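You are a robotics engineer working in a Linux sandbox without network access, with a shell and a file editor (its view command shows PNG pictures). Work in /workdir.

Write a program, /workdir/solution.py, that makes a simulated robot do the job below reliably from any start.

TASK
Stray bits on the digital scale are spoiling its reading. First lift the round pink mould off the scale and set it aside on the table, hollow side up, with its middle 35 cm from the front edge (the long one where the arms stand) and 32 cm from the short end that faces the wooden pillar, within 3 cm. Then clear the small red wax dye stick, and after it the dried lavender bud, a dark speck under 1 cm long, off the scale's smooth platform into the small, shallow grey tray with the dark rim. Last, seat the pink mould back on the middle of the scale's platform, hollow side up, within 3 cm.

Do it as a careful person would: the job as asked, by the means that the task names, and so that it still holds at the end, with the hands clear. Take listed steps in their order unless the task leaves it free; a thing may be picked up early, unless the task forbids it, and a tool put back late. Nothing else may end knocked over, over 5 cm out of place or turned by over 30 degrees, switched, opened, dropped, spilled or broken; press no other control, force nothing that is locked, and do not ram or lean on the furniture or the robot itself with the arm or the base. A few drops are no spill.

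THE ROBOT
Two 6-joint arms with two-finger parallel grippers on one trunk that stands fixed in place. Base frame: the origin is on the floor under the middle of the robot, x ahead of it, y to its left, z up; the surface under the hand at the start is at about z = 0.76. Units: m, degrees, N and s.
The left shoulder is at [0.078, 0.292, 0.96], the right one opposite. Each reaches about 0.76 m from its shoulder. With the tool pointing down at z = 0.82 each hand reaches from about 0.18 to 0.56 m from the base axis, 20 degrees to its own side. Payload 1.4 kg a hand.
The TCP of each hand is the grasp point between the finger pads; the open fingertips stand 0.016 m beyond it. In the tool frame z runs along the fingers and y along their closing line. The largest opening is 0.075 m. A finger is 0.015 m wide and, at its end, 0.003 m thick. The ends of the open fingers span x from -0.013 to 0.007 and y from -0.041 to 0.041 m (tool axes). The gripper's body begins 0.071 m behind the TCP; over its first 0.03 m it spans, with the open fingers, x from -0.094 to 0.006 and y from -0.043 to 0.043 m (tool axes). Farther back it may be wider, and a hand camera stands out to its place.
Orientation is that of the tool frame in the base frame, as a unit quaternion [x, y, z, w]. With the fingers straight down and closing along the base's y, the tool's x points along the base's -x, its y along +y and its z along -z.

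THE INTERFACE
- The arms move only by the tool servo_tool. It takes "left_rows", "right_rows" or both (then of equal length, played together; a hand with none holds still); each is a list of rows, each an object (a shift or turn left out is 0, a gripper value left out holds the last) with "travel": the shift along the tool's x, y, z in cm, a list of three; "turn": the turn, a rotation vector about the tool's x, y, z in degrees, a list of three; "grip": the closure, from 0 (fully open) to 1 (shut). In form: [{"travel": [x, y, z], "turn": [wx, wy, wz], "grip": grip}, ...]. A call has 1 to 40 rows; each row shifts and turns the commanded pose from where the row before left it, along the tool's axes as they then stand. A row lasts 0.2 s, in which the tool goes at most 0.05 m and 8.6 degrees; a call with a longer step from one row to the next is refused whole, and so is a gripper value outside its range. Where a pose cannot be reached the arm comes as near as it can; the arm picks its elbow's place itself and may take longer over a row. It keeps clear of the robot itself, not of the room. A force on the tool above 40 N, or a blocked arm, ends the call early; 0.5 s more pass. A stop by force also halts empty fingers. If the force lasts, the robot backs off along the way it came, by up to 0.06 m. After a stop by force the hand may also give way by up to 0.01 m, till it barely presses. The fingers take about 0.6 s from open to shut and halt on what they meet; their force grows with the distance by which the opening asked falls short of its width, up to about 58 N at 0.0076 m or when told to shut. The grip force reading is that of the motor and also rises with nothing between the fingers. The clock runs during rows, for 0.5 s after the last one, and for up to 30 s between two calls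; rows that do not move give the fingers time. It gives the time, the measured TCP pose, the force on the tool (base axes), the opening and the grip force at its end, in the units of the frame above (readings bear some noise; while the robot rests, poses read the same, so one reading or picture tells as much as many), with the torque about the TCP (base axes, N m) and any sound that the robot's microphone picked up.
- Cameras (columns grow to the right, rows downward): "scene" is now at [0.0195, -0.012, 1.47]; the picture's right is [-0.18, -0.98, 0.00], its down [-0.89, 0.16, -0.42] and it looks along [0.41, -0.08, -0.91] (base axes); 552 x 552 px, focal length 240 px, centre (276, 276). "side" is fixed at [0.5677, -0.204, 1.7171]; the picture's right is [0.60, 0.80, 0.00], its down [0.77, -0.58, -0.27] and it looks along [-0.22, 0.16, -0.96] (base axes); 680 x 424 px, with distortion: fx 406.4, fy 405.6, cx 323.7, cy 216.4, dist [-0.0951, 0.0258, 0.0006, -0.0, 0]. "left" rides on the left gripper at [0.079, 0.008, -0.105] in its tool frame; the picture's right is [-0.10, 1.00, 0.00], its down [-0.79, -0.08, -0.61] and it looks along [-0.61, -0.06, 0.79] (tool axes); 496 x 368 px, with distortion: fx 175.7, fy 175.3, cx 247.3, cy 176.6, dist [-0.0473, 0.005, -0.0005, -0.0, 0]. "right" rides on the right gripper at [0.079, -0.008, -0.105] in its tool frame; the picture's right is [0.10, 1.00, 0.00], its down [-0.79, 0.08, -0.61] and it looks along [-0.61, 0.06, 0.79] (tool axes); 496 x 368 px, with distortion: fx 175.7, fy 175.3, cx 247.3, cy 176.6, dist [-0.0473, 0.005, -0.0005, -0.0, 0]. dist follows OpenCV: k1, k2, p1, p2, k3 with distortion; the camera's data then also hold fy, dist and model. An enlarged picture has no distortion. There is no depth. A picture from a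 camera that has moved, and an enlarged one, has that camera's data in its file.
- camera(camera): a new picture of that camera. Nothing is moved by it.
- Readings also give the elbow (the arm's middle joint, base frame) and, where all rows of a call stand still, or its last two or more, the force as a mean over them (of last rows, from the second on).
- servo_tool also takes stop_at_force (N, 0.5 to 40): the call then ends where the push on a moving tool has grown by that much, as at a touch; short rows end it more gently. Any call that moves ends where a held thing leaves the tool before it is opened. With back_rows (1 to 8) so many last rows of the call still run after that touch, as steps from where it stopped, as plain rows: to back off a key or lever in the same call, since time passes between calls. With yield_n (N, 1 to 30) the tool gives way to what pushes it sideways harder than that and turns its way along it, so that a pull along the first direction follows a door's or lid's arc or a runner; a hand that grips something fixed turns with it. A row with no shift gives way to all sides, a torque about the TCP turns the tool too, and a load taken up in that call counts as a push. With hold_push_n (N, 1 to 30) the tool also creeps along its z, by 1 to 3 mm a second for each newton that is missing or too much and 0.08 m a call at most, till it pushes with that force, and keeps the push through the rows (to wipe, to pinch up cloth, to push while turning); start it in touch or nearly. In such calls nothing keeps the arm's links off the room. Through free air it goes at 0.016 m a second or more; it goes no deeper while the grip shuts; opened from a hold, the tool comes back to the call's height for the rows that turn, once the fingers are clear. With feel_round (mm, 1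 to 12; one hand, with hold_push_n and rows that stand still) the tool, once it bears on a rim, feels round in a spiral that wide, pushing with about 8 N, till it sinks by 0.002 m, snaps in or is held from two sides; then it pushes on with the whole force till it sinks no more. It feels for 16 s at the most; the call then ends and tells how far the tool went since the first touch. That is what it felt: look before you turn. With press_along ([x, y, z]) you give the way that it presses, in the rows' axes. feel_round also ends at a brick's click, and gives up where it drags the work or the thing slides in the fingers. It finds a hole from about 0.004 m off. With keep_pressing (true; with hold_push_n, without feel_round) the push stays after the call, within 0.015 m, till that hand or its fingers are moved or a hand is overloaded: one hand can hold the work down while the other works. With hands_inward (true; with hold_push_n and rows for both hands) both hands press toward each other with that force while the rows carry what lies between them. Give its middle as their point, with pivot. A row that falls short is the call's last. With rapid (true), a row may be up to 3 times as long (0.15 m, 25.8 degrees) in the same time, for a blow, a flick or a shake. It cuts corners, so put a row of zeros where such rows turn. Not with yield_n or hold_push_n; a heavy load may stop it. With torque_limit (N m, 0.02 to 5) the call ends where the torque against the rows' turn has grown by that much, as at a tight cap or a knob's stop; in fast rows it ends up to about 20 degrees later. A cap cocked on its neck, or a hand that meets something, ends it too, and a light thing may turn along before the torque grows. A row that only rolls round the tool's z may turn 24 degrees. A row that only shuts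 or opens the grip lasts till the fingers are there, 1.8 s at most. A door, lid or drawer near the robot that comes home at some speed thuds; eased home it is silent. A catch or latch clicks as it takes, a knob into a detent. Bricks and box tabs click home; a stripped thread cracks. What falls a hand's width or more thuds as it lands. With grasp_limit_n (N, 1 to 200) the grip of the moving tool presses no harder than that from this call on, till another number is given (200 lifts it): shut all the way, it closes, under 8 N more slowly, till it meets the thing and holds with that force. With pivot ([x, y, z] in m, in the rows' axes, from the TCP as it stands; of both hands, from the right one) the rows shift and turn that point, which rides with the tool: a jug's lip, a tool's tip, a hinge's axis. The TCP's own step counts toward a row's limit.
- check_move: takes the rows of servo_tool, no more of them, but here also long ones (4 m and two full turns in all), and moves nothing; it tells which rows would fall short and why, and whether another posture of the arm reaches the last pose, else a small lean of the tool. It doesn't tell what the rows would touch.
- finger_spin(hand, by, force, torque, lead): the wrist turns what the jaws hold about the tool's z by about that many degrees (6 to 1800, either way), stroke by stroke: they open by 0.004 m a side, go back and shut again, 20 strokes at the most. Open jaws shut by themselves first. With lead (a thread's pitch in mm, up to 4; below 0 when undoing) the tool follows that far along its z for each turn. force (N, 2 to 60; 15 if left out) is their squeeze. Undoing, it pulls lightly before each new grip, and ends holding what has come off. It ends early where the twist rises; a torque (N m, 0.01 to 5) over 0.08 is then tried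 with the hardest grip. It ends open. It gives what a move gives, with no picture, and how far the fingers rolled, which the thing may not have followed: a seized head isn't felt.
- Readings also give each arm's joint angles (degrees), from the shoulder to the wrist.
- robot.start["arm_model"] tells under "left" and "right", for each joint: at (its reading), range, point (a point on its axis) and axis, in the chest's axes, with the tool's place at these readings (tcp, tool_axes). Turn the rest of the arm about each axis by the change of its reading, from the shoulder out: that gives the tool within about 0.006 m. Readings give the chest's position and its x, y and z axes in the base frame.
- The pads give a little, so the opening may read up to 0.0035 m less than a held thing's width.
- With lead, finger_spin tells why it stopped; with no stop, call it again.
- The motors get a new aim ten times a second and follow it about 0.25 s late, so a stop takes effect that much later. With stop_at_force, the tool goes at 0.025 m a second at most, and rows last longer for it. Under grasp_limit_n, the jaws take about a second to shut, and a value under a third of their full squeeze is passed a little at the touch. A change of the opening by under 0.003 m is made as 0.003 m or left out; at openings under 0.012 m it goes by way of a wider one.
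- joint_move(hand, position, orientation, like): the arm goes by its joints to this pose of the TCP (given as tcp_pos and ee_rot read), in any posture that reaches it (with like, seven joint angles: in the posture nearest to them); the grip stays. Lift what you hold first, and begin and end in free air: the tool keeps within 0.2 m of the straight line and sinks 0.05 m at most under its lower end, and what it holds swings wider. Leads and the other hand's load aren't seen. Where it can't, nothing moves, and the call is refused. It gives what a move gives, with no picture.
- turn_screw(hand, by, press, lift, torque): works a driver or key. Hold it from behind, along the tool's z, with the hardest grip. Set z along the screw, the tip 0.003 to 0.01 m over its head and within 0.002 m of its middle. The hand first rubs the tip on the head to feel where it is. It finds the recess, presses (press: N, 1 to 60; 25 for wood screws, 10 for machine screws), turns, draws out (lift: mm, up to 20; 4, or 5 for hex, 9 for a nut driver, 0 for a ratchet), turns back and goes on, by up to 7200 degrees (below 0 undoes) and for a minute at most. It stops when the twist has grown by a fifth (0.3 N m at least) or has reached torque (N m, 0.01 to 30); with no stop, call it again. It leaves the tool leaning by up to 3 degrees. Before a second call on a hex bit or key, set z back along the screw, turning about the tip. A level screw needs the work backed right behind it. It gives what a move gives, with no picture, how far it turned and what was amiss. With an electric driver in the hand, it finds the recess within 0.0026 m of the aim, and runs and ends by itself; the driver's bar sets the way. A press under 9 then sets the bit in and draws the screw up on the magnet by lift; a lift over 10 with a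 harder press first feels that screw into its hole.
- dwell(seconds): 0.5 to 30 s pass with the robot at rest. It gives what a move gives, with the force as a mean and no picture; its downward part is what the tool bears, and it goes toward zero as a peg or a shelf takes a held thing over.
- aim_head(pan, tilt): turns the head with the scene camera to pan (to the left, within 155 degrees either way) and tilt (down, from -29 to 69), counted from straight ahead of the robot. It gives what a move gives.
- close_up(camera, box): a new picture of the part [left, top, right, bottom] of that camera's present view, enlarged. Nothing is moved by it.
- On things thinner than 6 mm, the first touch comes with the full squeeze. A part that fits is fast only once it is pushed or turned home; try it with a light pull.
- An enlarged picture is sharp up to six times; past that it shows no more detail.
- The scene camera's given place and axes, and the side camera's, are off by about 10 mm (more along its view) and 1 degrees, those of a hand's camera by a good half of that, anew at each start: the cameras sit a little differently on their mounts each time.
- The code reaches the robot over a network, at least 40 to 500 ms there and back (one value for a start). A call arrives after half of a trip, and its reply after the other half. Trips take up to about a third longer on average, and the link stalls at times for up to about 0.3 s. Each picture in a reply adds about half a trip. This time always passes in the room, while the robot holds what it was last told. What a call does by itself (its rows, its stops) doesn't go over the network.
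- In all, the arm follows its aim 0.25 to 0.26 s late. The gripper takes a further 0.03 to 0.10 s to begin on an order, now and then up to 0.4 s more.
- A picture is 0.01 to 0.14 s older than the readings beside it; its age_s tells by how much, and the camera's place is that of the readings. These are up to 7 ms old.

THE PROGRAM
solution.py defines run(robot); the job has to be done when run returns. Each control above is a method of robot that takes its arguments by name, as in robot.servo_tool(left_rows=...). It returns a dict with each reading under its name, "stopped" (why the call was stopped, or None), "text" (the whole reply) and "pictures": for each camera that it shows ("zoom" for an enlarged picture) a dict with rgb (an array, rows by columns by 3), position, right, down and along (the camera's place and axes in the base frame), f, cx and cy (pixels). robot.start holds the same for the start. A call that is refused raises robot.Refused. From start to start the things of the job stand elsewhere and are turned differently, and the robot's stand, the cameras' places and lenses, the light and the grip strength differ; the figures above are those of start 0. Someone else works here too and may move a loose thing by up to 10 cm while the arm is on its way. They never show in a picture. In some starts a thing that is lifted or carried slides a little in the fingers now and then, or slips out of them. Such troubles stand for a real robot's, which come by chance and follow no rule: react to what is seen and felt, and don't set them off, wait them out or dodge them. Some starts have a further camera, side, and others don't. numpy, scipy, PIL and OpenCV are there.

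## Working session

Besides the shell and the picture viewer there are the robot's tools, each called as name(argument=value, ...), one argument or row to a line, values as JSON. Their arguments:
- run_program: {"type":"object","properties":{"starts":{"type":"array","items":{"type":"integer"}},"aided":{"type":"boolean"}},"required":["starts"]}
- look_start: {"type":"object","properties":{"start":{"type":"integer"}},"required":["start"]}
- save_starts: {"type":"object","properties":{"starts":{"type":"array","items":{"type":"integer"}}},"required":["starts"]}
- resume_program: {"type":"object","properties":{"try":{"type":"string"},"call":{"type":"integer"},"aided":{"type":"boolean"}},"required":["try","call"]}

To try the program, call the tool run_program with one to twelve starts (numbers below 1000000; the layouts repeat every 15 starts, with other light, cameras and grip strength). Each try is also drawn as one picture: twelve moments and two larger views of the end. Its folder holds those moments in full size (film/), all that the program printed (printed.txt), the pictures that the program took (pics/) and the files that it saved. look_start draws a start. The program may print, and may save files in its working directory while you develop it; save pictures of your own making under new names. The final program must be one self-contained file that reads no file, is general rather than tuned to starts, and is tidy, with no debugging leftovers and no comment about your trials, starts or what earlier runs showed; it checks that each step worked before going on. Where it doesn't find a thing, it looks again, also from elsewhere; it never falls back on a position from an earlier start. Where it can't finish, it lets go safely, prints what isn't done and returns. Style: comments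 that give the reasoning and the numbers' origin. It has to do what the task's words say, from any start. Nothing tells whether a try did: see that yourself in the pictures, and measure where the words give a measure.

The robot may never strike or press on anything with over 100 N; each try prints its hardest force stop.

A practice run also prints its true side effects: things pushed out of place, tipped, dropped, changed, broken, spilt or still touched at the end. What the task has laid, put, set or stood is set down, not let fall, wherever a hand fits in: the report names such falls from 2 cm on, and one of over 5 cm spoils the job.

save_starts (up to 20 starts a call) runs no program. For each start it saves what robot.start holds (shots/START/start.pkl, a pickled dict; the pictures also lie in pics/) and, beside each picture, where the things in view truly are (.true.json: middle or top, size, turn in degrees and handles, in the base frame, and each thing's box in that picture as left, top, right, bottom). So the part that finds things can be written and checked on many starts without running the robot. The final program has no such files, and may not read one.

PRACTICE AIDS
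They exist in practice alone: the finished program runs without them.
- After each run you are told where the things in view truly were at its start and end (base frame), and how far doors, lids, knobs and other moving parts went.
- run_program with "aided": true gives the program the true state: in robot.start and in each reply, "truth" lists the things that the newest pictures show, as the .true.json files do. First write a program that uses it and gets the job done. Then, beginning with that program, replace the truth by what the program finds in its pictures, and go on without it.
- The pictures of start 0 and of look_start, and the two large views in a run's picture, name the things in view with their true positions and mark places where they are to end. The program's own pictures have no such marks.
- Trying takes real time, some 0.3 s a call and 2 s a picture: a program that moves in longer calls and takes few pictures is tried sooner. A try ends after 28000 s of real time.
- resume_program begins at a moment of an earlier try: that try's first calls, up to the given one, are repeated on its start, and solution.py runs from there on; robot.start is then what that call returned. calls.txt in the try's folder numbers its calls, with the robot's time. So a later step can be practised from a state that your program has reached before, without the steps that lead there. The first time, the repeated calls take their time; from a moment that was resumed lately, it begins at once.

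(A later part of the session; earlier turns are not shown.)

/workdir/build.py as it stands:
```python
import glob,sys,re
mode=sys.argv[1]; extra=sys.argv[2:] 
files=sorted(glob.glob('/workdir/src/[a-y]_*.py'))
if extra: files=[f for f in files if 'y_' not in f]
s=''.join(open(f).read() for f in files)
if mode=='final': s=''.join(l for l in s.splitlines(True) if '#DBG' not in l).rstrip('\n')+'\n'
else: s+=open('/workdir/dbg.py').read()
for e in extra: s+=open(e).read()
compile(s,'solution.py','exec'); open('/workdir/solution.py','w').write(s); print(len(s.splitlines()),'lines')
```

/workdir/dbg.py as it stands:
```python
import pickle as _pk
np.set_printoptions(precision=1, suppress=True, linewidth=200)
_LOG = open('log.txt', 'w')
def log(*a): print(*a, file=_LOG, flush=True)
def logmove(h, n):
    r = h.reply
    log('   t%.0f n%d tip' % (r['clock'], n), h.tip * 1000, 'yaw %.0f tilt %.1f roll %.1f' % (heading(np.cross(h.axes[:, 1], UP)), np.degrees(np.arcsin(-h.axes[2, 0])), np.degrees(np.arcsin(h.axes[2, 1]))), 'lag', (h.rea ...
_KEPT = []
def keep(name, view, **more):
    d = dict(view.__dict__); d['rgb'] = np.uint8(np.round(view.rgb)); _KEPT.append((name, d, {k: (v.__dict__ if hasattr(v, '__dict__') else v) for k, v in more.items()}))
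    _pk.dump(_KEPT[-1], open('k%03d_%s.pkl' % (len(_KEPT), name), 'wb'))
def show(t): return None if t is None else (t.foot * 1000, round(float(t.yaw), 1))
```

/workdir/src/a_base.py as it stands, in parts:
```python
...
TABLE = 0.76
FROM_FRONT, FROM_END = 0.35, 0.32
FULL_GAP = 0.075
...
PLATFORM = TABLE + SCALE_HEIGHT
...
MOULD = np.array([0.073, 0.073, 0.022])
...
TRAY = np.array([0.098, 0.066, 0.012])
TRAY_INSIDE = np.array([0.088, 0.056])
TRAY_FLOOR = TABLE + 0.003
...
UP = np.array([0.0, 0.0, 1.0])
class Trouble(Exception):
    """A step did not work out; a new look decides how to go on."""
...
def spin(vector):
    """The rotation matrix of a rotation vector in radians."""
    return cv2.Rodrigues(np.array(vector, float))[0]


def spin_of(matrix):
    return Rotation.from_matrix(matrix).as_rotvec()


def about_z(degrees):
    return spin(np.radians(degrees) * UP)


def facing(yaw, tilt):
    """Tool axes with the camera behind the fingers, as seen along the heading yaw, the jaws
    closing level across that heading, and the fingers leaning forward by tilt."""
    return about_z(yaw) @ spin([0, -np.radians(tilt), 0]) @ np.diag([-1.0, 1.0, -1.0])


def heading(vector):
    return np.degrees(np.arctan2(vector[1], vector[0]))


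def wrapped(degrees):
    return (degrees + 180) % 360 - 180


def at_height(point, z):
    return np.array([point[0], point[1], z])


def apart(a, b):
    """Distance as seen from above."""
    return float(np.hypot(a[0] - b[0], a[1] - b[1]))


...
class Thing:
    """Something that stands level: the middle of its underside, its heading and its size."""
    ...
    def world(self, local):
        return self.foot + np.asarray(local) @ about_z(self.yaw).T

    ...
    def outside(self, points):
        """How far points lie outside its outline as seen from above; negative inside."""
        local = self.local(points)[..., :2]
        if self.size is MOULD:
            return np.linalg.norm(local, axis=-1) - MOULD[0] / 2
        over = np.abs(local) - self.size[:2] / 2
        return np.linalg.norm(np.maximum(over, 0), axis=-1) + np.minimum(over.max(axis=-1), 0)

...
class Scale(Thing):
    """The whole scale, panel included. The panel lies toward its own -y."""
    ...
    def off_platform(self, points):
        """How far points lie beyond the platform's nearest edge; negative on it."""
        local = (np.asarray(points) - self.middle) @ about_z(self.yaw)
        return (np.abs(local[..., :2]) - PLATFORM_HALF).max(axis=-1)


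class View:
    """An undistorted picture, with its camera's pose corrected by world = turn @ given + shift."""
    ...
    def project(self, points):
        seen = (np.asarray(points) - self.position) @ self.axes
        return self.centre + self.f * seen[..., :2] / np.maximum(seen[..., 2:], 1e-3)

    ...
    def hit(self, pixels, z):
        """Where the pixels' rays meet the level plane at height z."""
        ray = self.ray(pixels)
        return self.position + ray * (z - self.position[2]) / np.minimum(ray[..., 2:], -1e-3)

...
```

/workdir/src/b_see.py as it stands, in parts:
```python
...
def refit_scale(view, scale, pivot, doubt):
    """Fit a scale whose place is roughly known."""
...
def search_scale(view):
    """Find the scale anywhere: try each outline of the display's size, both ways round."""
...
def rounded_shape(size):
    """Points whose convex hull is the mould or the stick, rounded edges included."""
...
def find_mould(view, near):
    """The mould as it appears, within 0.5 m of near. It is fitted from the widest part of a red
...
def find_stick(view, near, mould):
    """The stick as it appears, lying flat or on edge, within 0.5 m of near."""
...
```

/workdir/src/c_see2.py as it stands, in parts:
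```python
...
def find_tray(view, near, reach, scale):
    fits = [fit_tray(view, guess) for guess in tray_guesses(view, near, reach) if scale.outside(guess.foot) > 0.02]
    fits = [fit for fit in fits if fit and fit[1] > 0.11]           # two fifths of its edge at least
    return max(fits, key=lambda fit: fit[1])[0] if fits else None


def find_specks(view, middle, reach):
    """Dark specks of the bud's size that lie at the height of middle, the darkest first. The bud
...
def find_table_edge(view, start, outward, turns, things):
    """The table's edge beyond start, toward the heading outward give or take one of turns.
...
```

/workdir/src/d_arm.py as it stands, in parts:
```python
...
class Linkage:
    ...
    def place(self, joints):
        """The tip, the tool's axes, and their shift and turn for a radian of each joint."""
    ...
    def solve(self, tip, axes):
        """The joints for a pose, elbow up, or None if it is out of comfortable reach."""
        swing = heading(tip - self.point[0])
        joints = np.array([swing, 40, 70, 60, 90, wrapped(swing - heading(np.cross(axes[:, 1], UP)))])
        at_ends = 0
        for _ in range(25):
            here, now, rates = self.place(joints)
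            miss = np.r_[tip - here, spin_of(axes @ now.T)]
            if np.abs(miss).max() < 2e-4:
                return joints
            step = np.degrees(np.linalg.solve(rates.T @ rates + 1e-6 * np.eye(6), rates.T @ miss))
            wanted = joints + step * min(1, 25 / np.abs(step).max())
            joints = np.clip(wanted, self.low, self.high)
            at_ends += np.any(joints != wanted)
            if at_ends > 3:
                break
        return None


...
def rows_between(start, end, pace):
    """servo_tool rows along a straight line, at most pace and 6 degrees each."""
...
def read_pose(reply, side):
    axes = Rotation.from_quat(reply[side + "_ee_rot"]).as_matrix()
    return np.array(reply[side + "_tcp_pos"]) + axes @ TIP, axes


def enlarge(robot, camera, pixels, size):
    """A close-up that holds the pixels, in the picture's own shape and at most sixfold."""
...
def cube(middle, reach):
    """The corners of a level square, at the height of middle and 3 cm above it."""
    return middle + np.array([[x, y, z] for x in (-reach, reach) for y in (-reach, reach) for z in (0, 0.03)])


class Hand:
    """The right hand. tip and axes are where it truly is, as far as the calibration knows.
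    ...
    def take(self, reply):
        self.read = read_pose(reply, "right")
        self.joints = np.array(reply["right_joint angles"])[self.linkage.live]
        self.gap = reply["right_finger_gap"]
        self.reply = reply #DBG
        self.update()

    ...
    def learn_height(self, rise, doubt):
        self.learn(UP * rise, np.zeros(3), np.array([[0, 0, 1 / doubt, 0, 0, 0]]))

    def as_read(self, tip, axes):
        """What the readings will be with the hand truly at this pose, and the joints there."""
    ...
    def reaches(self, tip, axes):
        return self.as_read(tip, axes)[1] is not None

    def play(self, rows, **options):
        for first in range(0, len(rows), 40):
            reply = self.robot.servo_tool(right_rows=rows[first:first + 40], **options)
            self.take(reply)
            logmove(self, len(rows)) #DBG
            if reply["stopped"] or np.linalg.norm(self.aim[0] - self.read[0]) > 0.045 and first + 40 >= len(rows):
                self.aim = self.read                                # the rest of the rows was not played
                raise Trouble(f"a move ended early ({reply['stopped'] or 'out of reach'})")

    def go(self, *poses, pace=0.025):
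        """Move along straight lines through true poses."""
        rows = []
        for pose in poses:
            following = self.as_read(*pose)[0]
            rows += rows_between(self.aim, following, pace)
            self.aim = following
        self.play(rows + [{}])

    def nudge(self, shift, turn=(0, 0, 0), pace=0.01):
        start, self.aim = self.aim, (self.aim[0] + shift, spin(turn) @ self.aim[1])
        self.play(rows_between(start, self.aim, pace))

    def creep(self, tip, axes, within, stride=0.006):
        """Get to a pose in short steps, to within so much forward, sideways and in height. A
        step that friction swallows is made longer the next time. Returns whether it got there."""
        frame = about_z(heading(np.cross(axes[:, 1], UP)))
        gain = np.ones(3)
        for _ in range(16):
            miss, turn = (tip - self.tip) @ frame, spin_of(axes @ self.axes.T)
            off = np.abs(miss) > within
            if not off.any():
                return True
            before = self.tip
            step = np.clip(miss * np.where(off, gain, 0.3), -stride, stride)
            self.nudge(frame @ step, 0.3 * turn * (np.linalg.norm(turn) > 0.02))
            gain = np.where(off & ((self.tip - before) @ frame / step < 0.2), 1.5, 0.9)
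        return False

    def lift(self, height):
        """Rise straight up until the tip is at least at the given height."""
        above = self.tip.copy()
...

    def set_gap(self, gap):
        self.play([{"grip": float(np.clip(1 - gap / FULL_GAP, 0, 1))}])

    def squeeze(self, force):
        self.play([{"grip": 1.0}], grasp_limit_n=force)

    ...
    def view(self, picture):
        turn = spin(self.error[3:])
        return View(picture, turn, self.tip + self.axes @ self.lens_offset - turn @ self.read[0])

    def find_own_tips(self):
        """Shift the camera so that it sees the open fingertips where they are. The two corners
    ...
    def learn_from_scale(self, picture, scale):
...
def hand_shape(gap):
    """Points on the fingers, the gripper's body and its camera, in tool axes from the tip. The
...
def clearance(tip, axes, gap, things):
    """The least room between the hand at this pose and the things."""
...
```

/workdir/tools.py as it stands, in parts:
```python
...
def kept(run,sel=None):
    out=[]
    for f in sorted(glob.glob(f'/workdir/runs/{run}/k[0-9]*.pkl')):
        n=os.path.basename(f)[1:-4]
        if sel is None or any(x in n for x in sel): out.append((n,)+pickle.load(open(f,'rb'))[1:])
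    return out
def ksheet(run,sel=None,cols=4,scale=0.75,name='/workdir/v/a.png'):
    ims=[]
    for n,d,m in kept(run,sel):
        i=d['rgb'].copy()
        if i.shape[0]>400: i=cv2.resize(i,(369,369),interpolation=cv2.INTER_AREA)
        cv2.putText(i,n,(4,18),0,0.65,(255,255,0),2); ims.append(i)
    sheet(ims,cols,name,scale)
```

```bash
cd /workdir; cat runs/009_start8/log.txt | cut -c1-200 | sed 's/array//g'; python -c "
from tools import *
ksheet('009_start8',['mould'])"
```

```text
   t4 n11 tip [ 199.8 -446.5  917.1] yaw -30 tilt -0.8 roll 0.2 lag [-5.2  3.5  2.1] el 118 Fz -2.8 gap 74.9 0.2 
scale 140 [436.5  26.3 805.8] 0.8530027341730972
survey tray (([ 461.7, -208.4,  760. ]), 53.6) mould (([436.8,  65.6, 801. ]), 0.8) stick (([464. , -29.3, 801. ]), 1.1) bud (([397.4, -25.5, 801. ]), 90.0)
   t13 n1 tip [ 200.1 -447.   917.4] yaw -30 tilt -0.7 roll 0.0 lag [-4.9  3.   2.4] el 118 Fz -2.5 gap 74.9 0.0 
   t15 n6 tip [ 220.5 -322.8  899.9] yaw 0 tilt -0.2 roll 0.1 lag [ 0.5 -2.8 -0.1] el 129 Fz 1.1 gap 74.9 0.1 
tips [ 6.6 -0.  -9.5] [ 0.5 -0.   0.3]
   t20 n17 tip [394.2 -43.6 874.3] yaw 90 tilt 8.1 roll -0.5 lag [1.6 0.8 3.3] el 75 Fz -1.9 gap 74.9 0.0 
scale fit 142 [1.9 0.8 1.5 0.5 1.1 0.2]
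  learn [-12.3  22.9   2.8] [ 1.5 -4.   6.2] -> error [-10.8  22.6   3.8] [ 1.5 -3.1  6.2]
front [-222.    -3.9    0. ]
   t23 n8 tip [413.4  -2.7 888. ] yaw 62 tilt 18.0 roll 0.1 lag [-3.5  1.4  2. ] el 67 Fz 0.0 gap 74.9 0.0 
scale fit 129 [1.6 0.8 1.5 0.5 1.  0.3]
  learn [-3.6  0.4 -2.2] [ 0.1 -1.6  0.5] -> error [-13.8  21.4   3.5] [ 0.8 -4.3  6.3]
front [-218.    -3.8    0. ]
   t25 n7 tip [483.7 -45.2 856.7] yaw 95 tilt 21.9 roll -0.6 lag [1.3 2.8 5.5] el 49 Fz 1.1 gap 74.9 0.1 
scale fit 121 [1.3 1.5 1.7 1.  0.9 0.4]
  learn [-0.3 -4.2 -0.1] [-0.  -0.5  0.4] -> error [-9.8 20.5  2.8] [ 0.9 -5.2  6.3]
front [-222.    -3.9    0. ]
spot [ 567.8 -161.5  760. ] from scale [ 131.3 -187.7  -41. ]
world - truth [-13.5   8.3   0. ]
tilt 19
   t27 n1 tip [483.5 -48.7 856.1] yaw 96 tilt 21.8 roll -0.9 lag [1.3 2.8 5.4] el 49 Fz 1.4 gap 74.9 0.0 
   t29 n10 tip [422.1  49.8 865.2] yaw 44 tilt 20.2 roll 0.3 lag [2.7 0.9 6.9] el 55 Fz -0.4 gap 74.9 0.1 
mould seen (([434.1,  66.8, 803. ]), 0.3) was (([436.8,  65.6, 801. ]), 0.8) from tip [ 20.5   3.9 -62.2]
  learn [-0. -0. -2.] [0. 0. 0.] -> error [-17.   21.3   2.9] [ 0.7 -4.2  6.3]
   t31 n2 tip [418.   48.5 848.1] yaw 44 tilt 19.1 roll 0.3 lag [ 2.  -0.7  6.4] el 57 Fz 1.1 gap 74.9 0.1 
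   t32 n2 tip [417.1  50.  838. ] yaw 44 tilt 19.1 roll 0.3 lag [ 1.8 -0.4  7.2] el 59 Fz 1.6 gap 74.9 0.0 
   t33 n1 tip [417.2  50.  833.7] yaw 44 tilt 19.0 roll -0.1 lag [ 2.  -0.5  7.7] el 59 Fz 1.5 gap 74.9 0.0 
   t34 n1 tip [417.5  51.1 831.8] yaw 44 tilt 19.1 roll -0.1 lag [2.6 0.5 8.7] el 60 Fz 0.9 gap 74.9 0.0 
   t35 n1 tip [416.2  50.1 827.7] yaw 44 tilt 19.0 roll -0.0 lag [1.6 0.2 7.7] el 60 Fz 2.7 gap 74.9 0.0 
True
mould seen (([433.7,  66.9, 802.1]), 0.2) was (([434.1,  66.8, 801. ]), 0.0) from tip [ 24.3  -0.2 -25.6]
  learn [-0.  -0.  -1.1] [0. 0. 0.] -> error [-16.8  21.6   2.2] [ 0.7 -4.1  6.3]
   t37 n2 tip [416.4  50.6 817.1] yaw 44 tilt 19.1 roll -0.1 lag [1.5 0.6 9.1] el 62 Fz 3.0 gap 74.9 0.0 
   t38 n1 tip [415.6  50.2 811. ] yaw 44 tilt 19.0 roll 0.0 lag [0.6 0.5 8.5] el 63 Fz 1.2 gap 74.9 0.1 
   t39 n1 tip [416.7  50.3 808.8] yaw 44 tilt 19.1 roll -0.0 lag [1.  0.6 9.2] el 63 Fz 1.2 gap 74.9 0.1 
True
mould seen (([434.1,  66.7, 801.7]), 3.1) was (([433.7,  66.9, 801. ]), 0.0) from tip [24.  -0.3 -7.1]
target [434.1  66.7 808.7]
   t40 n1 tip [419.4  53.1 803. ] yaw 44 tilt 18.7 roll 0.1 lag [-0.6 -0.8  3.6] el 61 Fz -0.3 gap 74.9 0.0 
   t41 n1 tip [425.9  59.1 809.8] yaw 44 tilt 19.1 roll -0.0 lag [1.8 1.1 5.2] el 56 Fz -0.1 gap 74.9 0.1 
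   t42 n1 tip [430.9  62.9 808.8] yaw 44 tilt 19.0 roll 0.0 lag [2.6 0.7 4.5] el 52 Fz -0.2 gap 74.9 0.0 
   t43 n1 tip [432.2  65.5 808.5] yaw 44 tilt 18.9 roll -0.0 lag [0.9 0.  4.2] el 50 Fz 0.3 gap 74.9 0.0 
   t44 n1 tip [434.   67.5 809. ] yaw 44 tilt 19.0 roll 0.0 lag [1.2 0.7 4.6] el 48 Fz 0.4 gap 74.9 0.1 
   t45 n1 tip [434.3  67.2 809. ] yaw 44 tilt 19.0 roll 0.0 lag [1.2 0.9 4.7] el 48 Fz -0.1 gap 74.9 0.1 
True
mould seen (([434.1,  67.6, 802.2]), -2.1) was (([434.1,  66.7, 801.7]), 3.1) from tip [ 0.2  0.4 -6.8]
   t49 n1 tip [434.7  67.  809. ] yaw 44 tilt 18.9 roll -0.0 lag [1.6 0.8 4.8] el 48 Fz 0.1 gap 65.7 16.3 
mould seen (([436.8,  65.7, 801.9]), 16.3) was (([434.1,  67.6, 802.2]), -2.1) from tip [ 0.5 -2.4 -7.1]
   t51 n3 tip [430.8  64.1 831.6] yaw 44 tilt 17.6 roll -0.1 lag [-2.2 -1.7 -5.5] el 42 Fz -0.5 gap 65.7 16.5 
   t52 n1 tip [434.6  66.6 846.5] yaw 44 tilt 18.1 roll -0.1 lag [-2.1 -1.9 -1.4] el 35 Fz -1.9 gap 65.7 16.0 
mould seen (([435.7,  68.1, 838. ]), -17.7) was (([436.6,  65.3, 839.4]), 0.0) from tip [ 1.8  0.2 -8.5]
   t57 n15 tip [ 569.7 -152.2  850.1] yaw 16 tilt 19.0 roll -1.6 lag [-4.9 10.3  2.8] el 16 Fz -0.2 gap 65.4 16.3  right hand out of reach, approached as far as the arm can: row 14 (row 14: the arm ca
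   t59 n5 tip [ 564.2 -152.   799. ] yaw 16 tilt 20.7 roll -0.3 lag [-2.2  7.   6.5] el 50 Fz -0.1 gap 65.4 16.5 
target [ 566.7 -159.3  767.1]
   t60 n2 tip [ 560.2 -157.7  777.6] yaw 16 tilt 18.1 roll -0.1 lag [-8.4  6.7  0.7] el 49 Fz 0.7 gap 65.4 16.5 
   t61 n1 tip [ 565.3 -157.8  770.5] yaw 16 tilt 18.3 roll 0.1 lag [-7.8  7.7 -0.1] el 46 Fz -0.1 gap 68.8 26.1 
   t62 n1 tip [ 566.6 -158.7  769.9] yaw 15 tilt 18.8 roll 0.2 lag [-7.5  7.8  2.2] el 47 Fz 1.1 gap 69.9 23.4 
   t63 n1 tip [ 566.5 -158.8  769.5] yaw 16 tilt 18.6 roll 0.2 lag [-7.7  7.7  4.8] el 47 Fz 2.5 gap 69.9 23.3 
   t64 n1 tip [ 566.3 -158.8  769.5] yaw 16 tilt 18.7 roll 0.2 lag [-7.8  7.7  7.8] el 48 Fz 2.9 gap 69.9 23.3 
True
mould seen (([ 565.9, -159.5,  767.3]), -5.8) was (([ 568.4, -160.2,  762.4]), 0.0) from tip [-0.6 -0.5 -2.2]
   t66 n1 tip [ 567.1 -158.8  768.3] yaw 16 tilt 18.7 roll 0.2 lag [-7.   7.7  6.6] el 47 Fz 1.9 gap 74.9 0.1 
mould seen (([ 568.4, -158.7,  759.3]), -0.8) was (([ 569.2, -160.1,  761.2]), 0.0) from tip [ 1.2 -0.2 -9.1]
   t67 n1 tip [ 563.9 -160.3  760.9] yaw 15 tilt 19.0 roll 0.2 lag [-4.7  7.8 -1.7] el 51 Fz 1.2 gap 74.9 0.1 
   t68 n1 tip [ 556.  -162.3  761. ] yaw 15 tilt 18.3 roll 0.1 lag [-6.8  7.5 -7.4] el 54 Fz -1.6 gap 74.9 0.0 
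   t69 n1 tip [ 549.1 -164.6  766. ] yaw 15 tilt 17.9 roll 0.1 lag [-8.   6.9 -8.3] el 58 Fz -2.6 gap 74.9 0.1 
   t70 n1 tip [ 545.3 -165.5  772.1] yaw 15 tilt 18.0 roll 0.1 lag [-7.3  7.  -7. ] el 60 Fz -2.8 gap 74.9 0.1 
mould seen (([ 567.1, -159.7,  759.2]), 5.2) was (([ 567.8, -161.5,  760. ]), 0.0) from tip [ 22.5  -0.1 -12.9]
   t72 n4 tip [ 542.6 -166.3  810.3] yaw 16 tilt 17.7 roll 0.1 lag [ -9.6   6.4 -11.8] el 56 Fz -2.6 gap 74.9 0.0 
   t76 n18 tip [ 206.3 -444.4  913.7] yaw -30 tilt 0.1 roll 0.4 lag [ 1.3  5.4 -1.2] el 115 Fz -0.8 gap 74.9 0.0 
survey tray (([ 460.7, -208.5,  760. ]), 51.8) mould (([ 565. , -163.6,  760. ]), -0.7) stick (([464.1, -29.3, 801. ]), 1.2) bud (([397.4, -25.6, 801. ]), 89.3)
```

View /workdir/v/a.png

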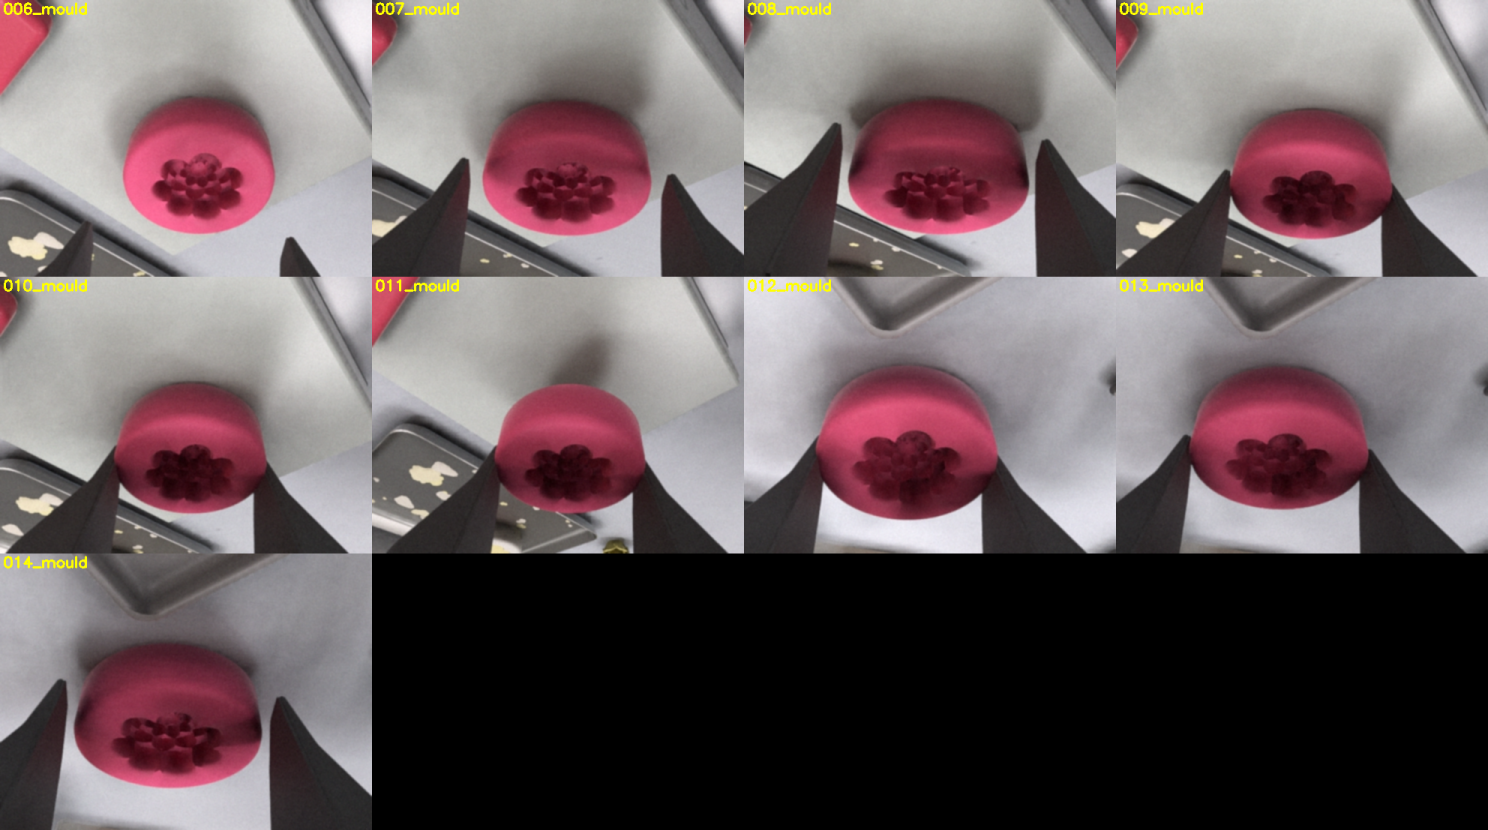

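```bash
cd /workdir/src; python - <<'EOF'
s=open('d_arm.py').read()
a=s.index("    def play("); b=s.index("    def set_gap(")
s=s[:a]+'''    def play(self, rows, **options):
        for first in range(0, len(rows), 40):
            reply = self.robot.servo_tool(right_rows=rows[first:first + 40], **options)
            self.take(reply)
            logmove(self, len(rows)) #DBG
            if reply["stopped"]:
                self.aim = self.read                                # the other rows were not played
                raise Trouble(f"a move ended early: {reply['stopped']}")
        if "out of reach" in reply["text"]:
            self.aim = self.read                                    # the robot goes on from where it got to

    def go(self, poses, pace):
        """Move along straight lines through true poses."""
        rows = []
        for pose in poses:
            following = self.as_read(*pose)[0]
            rows += rows_between(self.aim, following, pace)
            self.aim = following
        self.play(rows + [{}])

    def nudge(self, shift, turn=(0, 0, 0)):
        start, self.aim = self.aim, (self.aim[0] + shift, spin(turn) @ self.aim[1])
        self.play(rows_between(start, self.aim, 0.01))

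    def creep(self, tip, axes, within):
        """Get to a pose in short steps, to within so much forward, sideways and in height. A
        step that friction swallows is made longer the next time."""
        frame = about_z(yaw_of(axes))
        gain = np.ones(3)
        for _ in range(20):
            miss, turn = (tip - self.tip) @ frame, spin_of(axes @ self.axes.T)
            off = np.abs(miss) > within
            if not off.any():
                return
            before = self.tip
            step = np.clip(miss * np.where(off, gain, 0.3), -0.006, 0.006)
            self.nudge(frame @ step, 0.3 * turn * (np.linalg.norm(turn) > 0.02))
            gain = np.where(off & ((self.tip - before) @ frame * step < 0.2 * step ** 2), 1.5, 0.9)
        if np.any(np.abs((tip - self.tip) @ frame) > 2 * np.array(within)):
            raise Trouble("the hand does not get into place")

    def lift(self, height):
        """Rise straight up until the tip is at the given height."""
        for _ in range(6):
            if self.tip[2] > height - 0.004:
                return
            self.nudge(UP * (height - self.tip[2] + 0.003))

    def lower(self, tip, axes, beyond=0.0, lean=0.0):
        """Come down on the point in ever shorter steps, steering sideways by the readings. With
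        beyond, go on past it by that much at most until something bears the hand, which then
        stops following; of the aim that it lacks, lean is kept. Returns whether it is borne.

        The joints give 0.3 N for a millimetre of lag, so such a touch presses with 2 or 3 N."""
        held_up = 0.0
        for _ in range(50):
            miss, height = tip - self.tip, self.tip[2]
            if miss[2] > beyond - 0.001:
                return False
            step = np.clip(-0.5 * miss[2], 0.003, 0.015)
            steer = 0.0 if held_up else 0.6
            self.nudge(steer * miss * [1, 1, 0] - UP * step, 0.5 * steer * spin_of(axes @ self.axes.T))
            sunk = height - self.tip[2]
            held_up = held_up + step - sunk if sunk < 0.35 * step else 0.0
            # Friction alone can hold the hand up for 20 mm of aim after it has last risen, so
            # a touch well above the expected height takes more proof.
            if held_up > (0.007 if self.tip[2] < tip[2] + 0.007 else 0.028):
                self.nudge(UP * (held_up - lean))
                return True
        raise Trouble("the hand does not come down")

'''+s[b:]
s=s.replace("heading(np.cross(axes[:, 1], UP))","yaw_of(axes)")
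open('d_arm.py','w').write(s)
s=open('a_base.py').read()
s=s.replace('''def wrapped(''','''def yaw_of(axes):
    return heading(np.cross(axes[:, 1], UP))


def tilt_of(axes):
    return np.degrees(np.arcsin(-axes[2, 0]))


def wrapped(''')
open('a_base.py','w').write(s)
EOF
cat > e_job.py <<'EOF'

# ---------------------------------------------------------------------------- the job

@dataclass
class Stance:
    """A pose of the hand, as for facing()."""
    tip: np.ndarray
    yaw: float
    tilt: float

    @property
    def axes(self):
        return facing(self.yaw, self.tilt)

    def moved(self, forward=0.0, up=0.0):
        return Stance(self.tip + about_z(self.yaw) @ [forward, 0, up], self.yaw, self.tilt)


@dataclass
class Grip:
    """How a thing is taken between the fingers."""
    gap: float                  # the opening on the way down
    release: float              # the opening that lets it go
    tip_height: float           # of the fingertips over its underside
    contact_height: float       # of its widest part over the fingertips
    force: float
    held: tuple                 # the openings that are read with it in the fingers

    def stance(self, foot, yaw, tilt):
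        """The pose with the pads centred on the thing, so that it hangs level. A pad is 11 mm
        wide at its end, and its forward edge flares by 42 degrees."""
        lean, up = np.radians(tilt), self.contact_height
        front = min(up / max(np.tan(lean), 1e-3),
                    0.011 * np.cos(lean) + (up - 0.011 * np.sin(lean)) * np.tan(np.radians(42) - lean))
        return Stance(foot, yaw, tilt).moved(-(front - up * np.tan(lean)) / 2, self.tip_height)


# The silicone gives by several millimetres; the bud is too thin to show in the reading.
GRIPS = {"mould": Grip(FULL_GAP, FULL_GAP, 0.006, 0.009, 20, (0.055, 0.0735)),
         "stick": Grip(0.042, 0.028, 0.002, 0.005, 20, (0.008, 0.024)),
         "bud": Grip(0.020, 0.012, 0.0, 0.0015, 10, (-0.005, 0.009))}

# The mould leaves 1 mm a side between the open fingers. They come down this far behind its
# middle, where it is narrower, and then slide forward along its round sides.
RUN_UP = 0.022

# Beside the table's end and turned away, the right arm hides nothing from the scene camera.
PARK = Stance(np.array([0.205, -0.45, 0.915]), -30, 0)
LEFT_PARK = np.array([0.30, 0.45, 0.945])

# Room under the empty hand, and under a load: twice the 10 mm that the hand may hang low.
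# Loads go no higher than that, so that one that slips does not fall far.
ROOM_EMPTY, ROOM_LOADED = 0.035, 0.020


class Job:
    def __init__(self, robot):
        self.robot = robot
        self.hand = Hand(robot)
        self.scene = None                     # the scene camera's whole picture
        self.scene_fix = ()                   # the turn and shift that correct its pose
        self.scale = None
        self.spot = None                      # where the mould is to be set aside
        self.things = {}                      # by name, where each was last seen
        self.marks = None                     # specks on the table that were there from the start
        self.holding = None                   # the name of what is in the fingers

    # ------------------------------------------------------------------------ looking

    def scene_view(self, middle, reach):
        whole = View(self.scene, *self.scene_fix)
        picture = enlarge(self.robot, "scene", whole.project(cube(middle, reach)), whole.size)
        return View(picture, *self.scene_fix)

    def locate_scale(self):
        """Find the scale, and correct the scene camera so that it stands level on the table."""
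        for pan in (-10, 15, -35):
            self.robot.aim_head(pan=pan, tilt=62)
            self.robot.dwell(seconds=0.5)
            self.scene = self.robot.camera(camera="scene")["pictures"]["scene"]
            whole = View(self.scene)
            rough = search_scale(self.scene_view(whole.hit(whole.centre, TABLE), 0.27))
            if rough is None:
                continue
            guess = Scale(rough.middle, heading(rough.axes[:, 0]))
            fit = refit_scale(self.scene_view(guess.foot, 0.135), guess, guess.middle, 2) or rough
            self.scale = Scale(fit.middle, heading(fit.axes[:, 0]))
            turn = about_z(self.scale.yaw) @ fit.axes.T
            self.scene_fix = (turn, self.scale.middle - turn @ fit.middle)
            log('scale', fit.support, fit.middle * 1000, self.scale.yaw) #DBG
            return
        raise Trouble("the scale is not to be seen")

    def ground(self, point):
        """The height of what lies under a point."""
        if self.scale.off_platform(point) < 0:
            return PLATFORM
        if "tray" in self.things and self.things["tray"].outside(point) < -0.004:
            return TRAY_FLOOR
        return TABLE

    def grounded(self, view, thing):
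        """A thing's distance is known less well than its bearing, so slide it along the line of
        sight until it stands on the platform, in the tray or on the table."""
        if thing is None:
            return None
        half = thing.size[2] / 2
        pixel = view.project(thing.foot + UP * half)
        places = [at_height(view.hit(pixel, z + half), z) for z in (PLATFORM, TRAY_FLOOR, TABLE)]
        possible = [place for place in places if self.ground(place) == place[2]] or places[-1:]
        return Thing(min(possible, key=lambda place: abs(place[2] - thing.foot[2])), thing.yaw, thing.size)

    def specks(self, view, middle, reach):
        """Specks that lie on open ground at the height of middle."""
        solid = [thing for name, thing in self.things.items() if name in ("mould", "stick")]
        return [speck for speck in find_specks(view, middle, reach)
                if self.ground(speck.foot) == middle[2]
                and (middle[2] == PLATFORM or self.scale.outside(speck.foot) > 0)
                and all(thing.outside(speck.foot) > 0 for thing in solid)
                and all(apart(speck.foot, mark.foot) > 0.008 for mark in self.marks or [])]

    def spot_in(self, view, name, near, reach):
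        """The named thing as one picture shows it, or None."""
        if name == "tray":
            return find_tray(view, near, reach, self.scale)
        if name == "bud":
            return next(iter(self.specks(view, near, reach)), None)
        mould = find_mould(view, near)
        return mould if name == "mould" else find_stick(view, near, mould)

    def note(self, name, thing):
        if thing is None:
            self.things.pop(name, None)
        else:
            self.things[name] = thing

    def survey(self):
        """Take the hand out of the way and find everything anew with the scene camera."""
        if np.linalg.norm(self.hand.tip - PARK.tip) > 0.04:
            self.travel(PARK)
        middle = self.scale.world([0.02, -0.13, 0])
        wide, close = self.scene_view(middle, 0.29), self.scene_view(self.scale.foot, 0.135)
        keep('wide', wide); keep('close', close) #DBG
        self.note("tray", self.spot_in(wide, "tray", middle, 0.3))
        for name in ("mould", "stick"):
            self.note(name, self.grounded(wide, self.spot_in(wide, name, self.scale.middle, 0.3)))
        on_table = self.specks(wide, middle, 0.26)
        if self.marks is None:
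            self.marks, on_table = on_table, []
        bud = self.spot_in(close, "bud", self.scale.middle, 0.125)
        if bud is None and "tray" in self.things:
            floor = at_height(self.things["tray"].foot, TRAY_FLOOR)
            bud = self.spot_in(self.scene_view(floor, 0.06), "bud", floor, 0.065)
            keep('trayz', self.scene_view(floor, 0.06)) #DBG
        self.note("bud", bud or next(iter(on_table), None))
        log('SURVEY', {name: show(thing) for name, thing in self.things.items()}, 'marks', len(self.marks)) #DBG
        return wide

    def inspect(self, name, reach):
        """Find a thing with the hand camera where it was last seen, give or take reach."""
        hand, known = self.hand, self.things[name]
        picture = hand.picture(cube(known.foot, reach + known.size[0] / 2))
        seen = self.spot_in(hand.view(picture), name, known.foot, reach + 0.012)
        keep(name, hand.view(picture), known=known) #DBG
        log('  inspect', name, show(seen), 'was', show(known)) #DBG
        if seen is None or name in ("tray", "bud"):
            return seen
        # Its apparent size tells how high the hand really is.
        rise = self.ground(seen.foot) - seen.foot[2]
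        if abs(rise) < 0.008:
            hand.learn_height(rise, 0.0015 if name == "mould" else 0.0025)
            seen = self.spot_in(hand.view(picture), name, known.foot, reach) or seen
        return self.grounded(hand.view(picture), seen)

    # ------------------------------------------------------------------------ moving about

    def obstacles(self, *but):
        return [self.scale] + [thing for name, thing in self.things.items() if name not in but]

    def swing(self, point):
        """The heading in which the arm stretches out to a point."""
        return heading(point - self.hand.linkage.point[0])

    def least_tilt(self, tip, yaw, tilt=0):
        """The arm reaches farther the more its fingers lean outward."""
        return next((t for t in range(tilt, 45, 3) if self.hand.reaches(tip, facing(yaw, t))), None)

    def travel(self, stance, load=()):
        """Go to a stance, or as low over it as leaves room, over all that stands in the way. load
        holds points of what is carried, in tool axes from the tip."""
        hand = self.hand
        shape = np.vstack([hand_shape(hand.gap), *load])
        room = ROOM_LOADED if self.holding else ROOM_EMPTY
        # Headings count from the arm's own, so that the wrist never rolls the long way round.
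        ends = [np.r_[tip, self.swing(tip) + wrapped(yaw - self.swing(tip)), tilt] for tip, yaw, tilt in
                ((hand.tip, yaw_of(hand.axes), tilt_of(hand.axes)), (stance.tip, stance.yaw, stance.tilt))]
        count = int(max(apart(*ends) / 0.02, abs(ends[1][3] - ends[0][3]) / 5.5)) + 2
        way = np.linspace(*ends, count)
        for step in way:
            points = step[:3] + shape @ facing(*step[3:]).T
            tops = np.max([np.where(thing.outside(points) < 0.012, thing.top, TABLE)
                           for thing in self.obstacles(self.holding)], axis=0)
            step[2] += max(0, np.max(tops + room - points[:, 2]))
        # Climb and sink by 15 mm a step at most.
        distance = np.abs(np.subtract.outer(np.arange(count), np.arange(count)))
        way[:, 2] = np.max(way[:, 2] - 0.015 * distance, axis=1)
        log(' travel', way[0] * [1000, 1000, 1000, 1, 1], way[-1] * [1000, 1000, 1000, 1, 1], 'top %.0f' % (1000 * way[:, 2].max())) #DBG
        hand.lift(way[0, 2])
        hand.go([(step[:3], facing(*step[3:])) for step in way[1:]], 0.026)

    def choose(self, name, options, gap, hover, least=0):
        """The best of the options (cost, place of the thing, yaw) for a stance at it: one that
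        the arm reaches, also from hover above, with little tilt and with room for the hand."""
        best = (np.inf, None)
        things = self.obstacles(name)
        for cost, foot, yaw in sorted(options, key=lambda option: option[0]):
            if cost >= best[0]:
                break
            tilt = self.least_tilt(foot + UP * hover, yaw, least)
            if tilt is None or self.holding == "mould" and tilt > least + 6:
                continue
            stance = GRIPS[name].stance(foot, yaw, tilt)
            near = [thing for thing in things if thing is not self.scale or foot[2] < PLATFORM]
            room = min(clearance(stance.moved(-back).tip, stance.axes, gap, near)
                       for back in ((0, RUN_UP) if name == "mould" else (0,)))
            cost += tilt - least + 5000 * max(0, 0.008 - room)      # 5 for each millimetre missing
            if cost < best[0]:
                best = (cost, stance)
        if best[1] is None:
            raise Trouble(f"the arm does not reach the place for the {name}")
        log(' choose', name, 'cost %.0f' % best[0], best[1].tip * 1000, 'yaw %.0f' % best[1].yaw, best[1].tilt) #DBG
        return best[1]

    # ------------------------------------------------------------------------ getting ready

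    def park_left(self):
        tip, axes = read_pose(self.robot.start, "left")
        self.robot.servo_tool(left_rows=rows_between((tip, axes), (LEFT_PARK, axes), 0.03)[:40])

    def calibrate_fingers(self):
        """The fingertips are seen against the table 9 cm ahead of them, which must be bare."""
        self.hand.set_gap(FULL_GAP)
        places = [np.array([x, y, 0.9]) for x in (0.22, 0.29, 0.36) for y in (-0.32, -0.24, -0.16)]

        def clutter(tip):
            behind = tip + np.array([[x, y, 0] for x in (0.05, 0.09, 0.13) for y in (-0.08, 0.08)])
            return -min(min(thing.outside(behind).min(), 0.05) for thing in self.obstacles())

        for tip in sorted(places, key=clutter)[:4]:
            self.travel(Stance(tip, 0, 0))
            if self.hand.find_own_tips():
                return
        raise Trouble("the hand camera does not show the fingertips")

    def calibrate_arm(self, along):
        """Look at the scale from its panel's end in several postures. The same pictures show the
        table's front edge; the robot's base can overhang it, so some are low and from far in.
        Returns the edge's place in the direction along."""
        fits, front = 0, []
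        for number, (x, y, z, yaw, tilt) in enumerate((
                (-0.045, -0.07, 0.07, 90, 8), (-0.02, -0.05, 0.08, 65, 16), (0.045, -0.075, 0.055, 95, 22),
                (0.0, -0.09, 0.05, 110, 20), (0.08, -0.1, 0.04, 100, 26), (-0.05, -0.09, 0.05, 75, 10))):
            if number >= 3 and fits >= 2 and front:
                break
            tip, yaw = self.scale.middle + about_z(self.scale.yaw) @ [x, y, z], self.scale.yaw + yaw
            tilt = self.least_tilt(tip, yaw, tilt)
            if tilt is None:
                continue
            self.travel(Stance(tip, yaw, tilt))
            picture = self.hand.picture()
            keep('calib', self.hand.view(picture)) #DBG
            if self.hand.learn_from_scale(picture, self.scale):
                fits += 1
                edge = find_table_edge(self.hand.view(picture), self.scale.middle, heading(-along), [0], self.obstacles())
                front += [edge[1] @ along] if edge else []
                log('front', edge and (edge[1] - self.scale.middle) * 1000) #DBG
        if not front:
            raise Trouble("the hand camera does not show " + ("the table's front edge" if fits else "the scale"))
        return np.median(front)

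    def prepare(self):
        self.park_left()
        self.hand.go([(PARK.tip, PARK.axes)], 0.03)
        self.locate_scale()
        # The pillar stands off the table's right end.
        end = find_table_edge(self.survey(), self.scale.middle, -90, np.arange(-15, 15.1, 1), self.obstacles())
        if end is None:
            raise Trouble("the table's short end is not to be seen")
        self.calibrate_fingers()
        inward, along = -end[0], np.cross(UP, end[0])
        front = self.calibrate_arm(along)
        self.spot = at_height(along * (front + FROM_FRONT) + inward * (end[1] @ inward + FROM_END), TABLE)
        log('SPOT from scale', (self.spot - self.scale.middle) * 1000) #DBG

    # ------------------------------------------------------------------------ taking and placing

    def headings(self, name, thing):
        """Options for the hand at a thing. The mould is best taken in the arm's own direction,
        in which moves forward and down cause no sideways lag, and the long things across their
        width; the jaws turn them the rest of the way."""
        if name == "mould":
            return [(abs(off) / 3, thing.foot, self.swing(thing.foot) + off) for off in range(-90, 91, 15)]
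        limit, price = (30, 1.0) if name == "stick" else (75, 0.4)
        return [(abs(off) * price + abs(wrapped(yaw + off - self.swing(thing.foot))) / 15, thing.foot, yaw + off)
                for yaw in (thing.yaw, thing.yaw + 180) for off in range(-limit, limit + 1, 15)]

    def approach(self, name, least_tilt):
        """Bring the open fingers to just above a thing, looking at it from high and from low. If
        it has been moved, begin again at its new place. Returns the stance for gripping it."""
        hand, grip = self.hand, GRIPS[name]
        back = RUN_UP if name == "mould" else 0
        for _ in range(4):
            planned = self.things[name]
            stance = self.choose(name, self.headings(name, planned), grip.gap, 0.045, least_tilt)
            self.travel(stance.moved(-back, 0.04))
            hand.set_gap(grip.gap)
            for reach in (0.07, 0.02):
                seen = self.inspect(name, reach)
                if seen is None:
                    raise Trouble(f"the {name} is not where it was")
                self.things[name] = seen
                turned = wrapped(2 * (seen.yaw - planned.yaw)) / 2 if name == "stick" else 0
                if apart(seen.foot, planned.foot) > 0.02 or abs(turned) > 15:
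                    break
                aligned = grip.stance(seen.foot, stance.yaw + turned, stance.tilt)
                if reach == 0.02:
                    return aligned
                hand.lower(at_height(aligned.moved(-back).tip, seen.top + 0.009), aligned.axes)
        raise Trouble(f"the {name} keeps moving")

    def close_on(self, name):
        """Shut the fingers, check the opening, and return the load's outline for travel()."""
        hand, grip, thing = self.hand, GRIPS[name], self.things[name]
        hand.squeeze(grip.force)
        self.holding = name
        self.check_hold()
        return (thing.world(rounded_shape(thing.size))[::5] - hand.tip) @ hand.axes if name != "bud" else np.zeros(3)

    def check_hold(self):
        low, high = GRIPS[self.holding].held
        if not low < self.hand.gap < high:
            raise Trouble(f"the {self.holding} is not in the fingers")

    def set_down(self, stance):
        """Lower the load until the ground bears it, let go and rise clear."""
        hand, name = self.hand, self.holding
        self.check_hold()
        borne = hand.lower(stance.tip, stance.axes, beyond=0.012)
        log(' set down', borne, (hand.tip - stance.tip) * 1000) #DBG
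        hand.set_gap(max(GRIPS[name].release, min(hand.gap + 0.009, FULL_GAP)))
        self.holding = None
        if name == "mould":
            hand.nudge(stance.moved(-RUN_UP, 0.015).tip - stance.tip)
        hand.lift(stance.tip[2] + 0.03)

    def move_mould(self, place):
        hand, grip = self.hand, GRIPS["mould"]
        target = Thing(place, 0, MOULD)
        least = self.choose("mould", self.headings("mould", target), FULL_GAP, 0.04).tilt
        stance = self.approach("mould", least)
        start = stance.moved(-RUN_UP)
        hand.lower(start.tip + UP * 0.002, start.axes)
        seen = self.inspect("mould", 0.02)
        if seen is None or apart(seen.foot, self.things["mould"].foot) > 0.008:
            raise Trouble("the mould is not where it was")
        self.things["mould"], stance = seen, grip.stance(seen.foot, stance.yaw, stance.tilt)
        hand.creep(stance.moved(-RUN_UP).tip, stance.axes, (0.006, 0.0007, 0.005))
        hand.creep(stance.tip, stance.axes, (0.002, 0.001, 0.003))
        self.note("mould", self.inspect("mould", 0.02) or seen)
        load = self.close_on("mould")
        final = self.choose("mould", self.headings("mould", target), FULL_GAP, 0.03, stance.tilt)
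        final.tilt = stance.tilt
        self.travel(final, [load])
        self.things["mould"] = target
        self.set_down(final)

    def into_tray(self, name, load, options, tilt):
        """Carry the load over the tray, look where the tray is now, and set the load down."""
        for _ in range(4):
            planned = self.things["tray"]
            stance = self.choose(name, options(planned), GRIPS[name].release, 0.035, tilt)
            self.travel(stance.moved(up=0.025), [load])
            self.check_hold()
            seen = self.inspect("tray", 0.07)
            if seen is None:
                raise Trouble("the tray is not where it was")
            self.things["tray"] = seen
            if "stick" in self.things and name == "bud":
                self.note("stick", self.inspect("stick", 0.05) or self.things["stick"])
            if apart(seen.foot, planned.foot) < 0.015 and abs(wrapped(2 * (seen.yaw - planned.yaw))) < 30:
                close_by = [option for option in options(seen) if abs(wrapped(option[2] - stance.yaw)) < 20]
                stance = self.choose(name, close_by, GRIPS[name].release, 0.02, stance.tilt)
                self.things[name] = Thing(at_height(stance.tip, TRAY_FLOOR), stance.yaw, self.things[name].size)
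                return self.set_down(stance)
        raise Trouble("the tray keeps moving")

    def clear_stick(self):
        hand = self.hand

        def places(tray):
            """Lengthwise, a little toward the corner farthest from the robot: that leaves room
            for the bud where the scene camera can see it."""
            local = tray.local(self.hand.linkage.point[0])
            foot = at_height(tray.world(-np.sign(local) * [0.006, 0.005, 0]), TRAY_FLOOR)
            return [(abs(wrapped(yaw - self.swing(foot))) / 10, foot, yaw) for yaw in (tray.yaw, tray.yaw + 180)]

        least = self.choose("stick", places(self.things["tray"]), GRIPS["stick"].release, 0.04).tilt
        stance = self.approach("stick", least)
        hand.creep(at_height(stance.tip, hand.tip[2]), stance.axes, (0.003, 0.002, 0.006))
        if hand.lower(stance.tip, stance.axes) and hand.tip[2] > stance.tip[2] + 0.004:
            raise Trouble("a finger has landed on the stick")
        self.into_tray("stick", self.close_on("stick"), places, stance.tilt)

    def clear_bud(self):
        hand, grip = self.hand, GRIPS["bud"]

        def places(tray):
            """Wherever in the tray the bud and the fingers have the most room."""
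            spots = tray.world([[x, y, TRAY_FLOOR - TABLE] for x in np.linspace(-0.033, 0.033, 12)
                                for y in np.linspace(-0.018, 0.018, 10)])
            room = -tray.outside(spots) - (TRAY[0] - TRAY_INSIDE[0]) / 2
            if "stick" in self.things:
                room = np.minimum(room, self.things["stick"].outside(spots))
            return [(3000 * (room.max() - room[i]) + abs(wrapped(yaw - self.swing(spots[i]))) / 15, spots[i], yaw)
                    for i in np.argsort(-room)[:4] for yaw in tray.yaw + np.arange(0, 360, 90)]

        stance = self.approach("bud", 3)
        for _ in range(3):
            hand.creep(at_height(stance.tip, hand.tip[2]), stance.axes, (0.0015, 0.0015, 0.006))
            # The bud is 3 mm high, so the fingertips must rest on the ground as they shut.
            if not hand.lower(stance.tip, stance.axes, beyond=0.012, lean=0.004) or hand.tip[2] > stance.tip[2] + 0.008:
                raise Trouble("the fingers do not find the ground at the bud")
            hand.learn_height(stance.tip[2] - hand.tip[2], 0.0007)
            seen = self.inspect("bud", 0.015)
            if seen is None:                                        # hidden by a finger
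                break
            self.things["bud"], stance = seen, grip.stance(seen.foot, stance.yaw, stance.tilt)
            miss = (stance.tip - hand.tip) @ about_z(stance.yaw)
            log(' bud miss', miss * 1000) #DBG
            if abs(miss[0]) < 0.003 and abs(miss[1]) < 0.005:
                break
            hand.lift(stance.tip[2] + 0.018)
        load = self.close_on("bud")
        keep('pinch', hand.view(hand.picture(cube(hand.tip, 0.015)))) #DBG
        hand.lift(stance.tip[2] + 0.022)
        if self.inspect("bud", 0.03) is not None:
            self.holding = None
            raise Trouble("the bud has stayed behind")
        self.into_tray("bud", load, places, 3)
        self.inspect("bud", 0.03) #DBG

EOF
cd ..; cat > x1.py <<'EOF'

def run(robot):
    J=Job(robot); h=J.hand
    T={t['name']+('_top' if 'top' in t else ''):t for t in robot.start['truth']}
    J.prepare()
    log('world - truth',(J.scale.middle-T['scale platform_top']['top'])*1000)
    log('== mould'); J.move_mould(J.spot); J.survey()
    log('== stick'); J.clear_stick(); J.survey()
    log('== bud'); J.clear_bud(); J.survey()
    log('== back'); J.move_mould(J.scale.middle); J.survey()
EOF
python build.py dev x1.py
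```

```text
1411 lines
```

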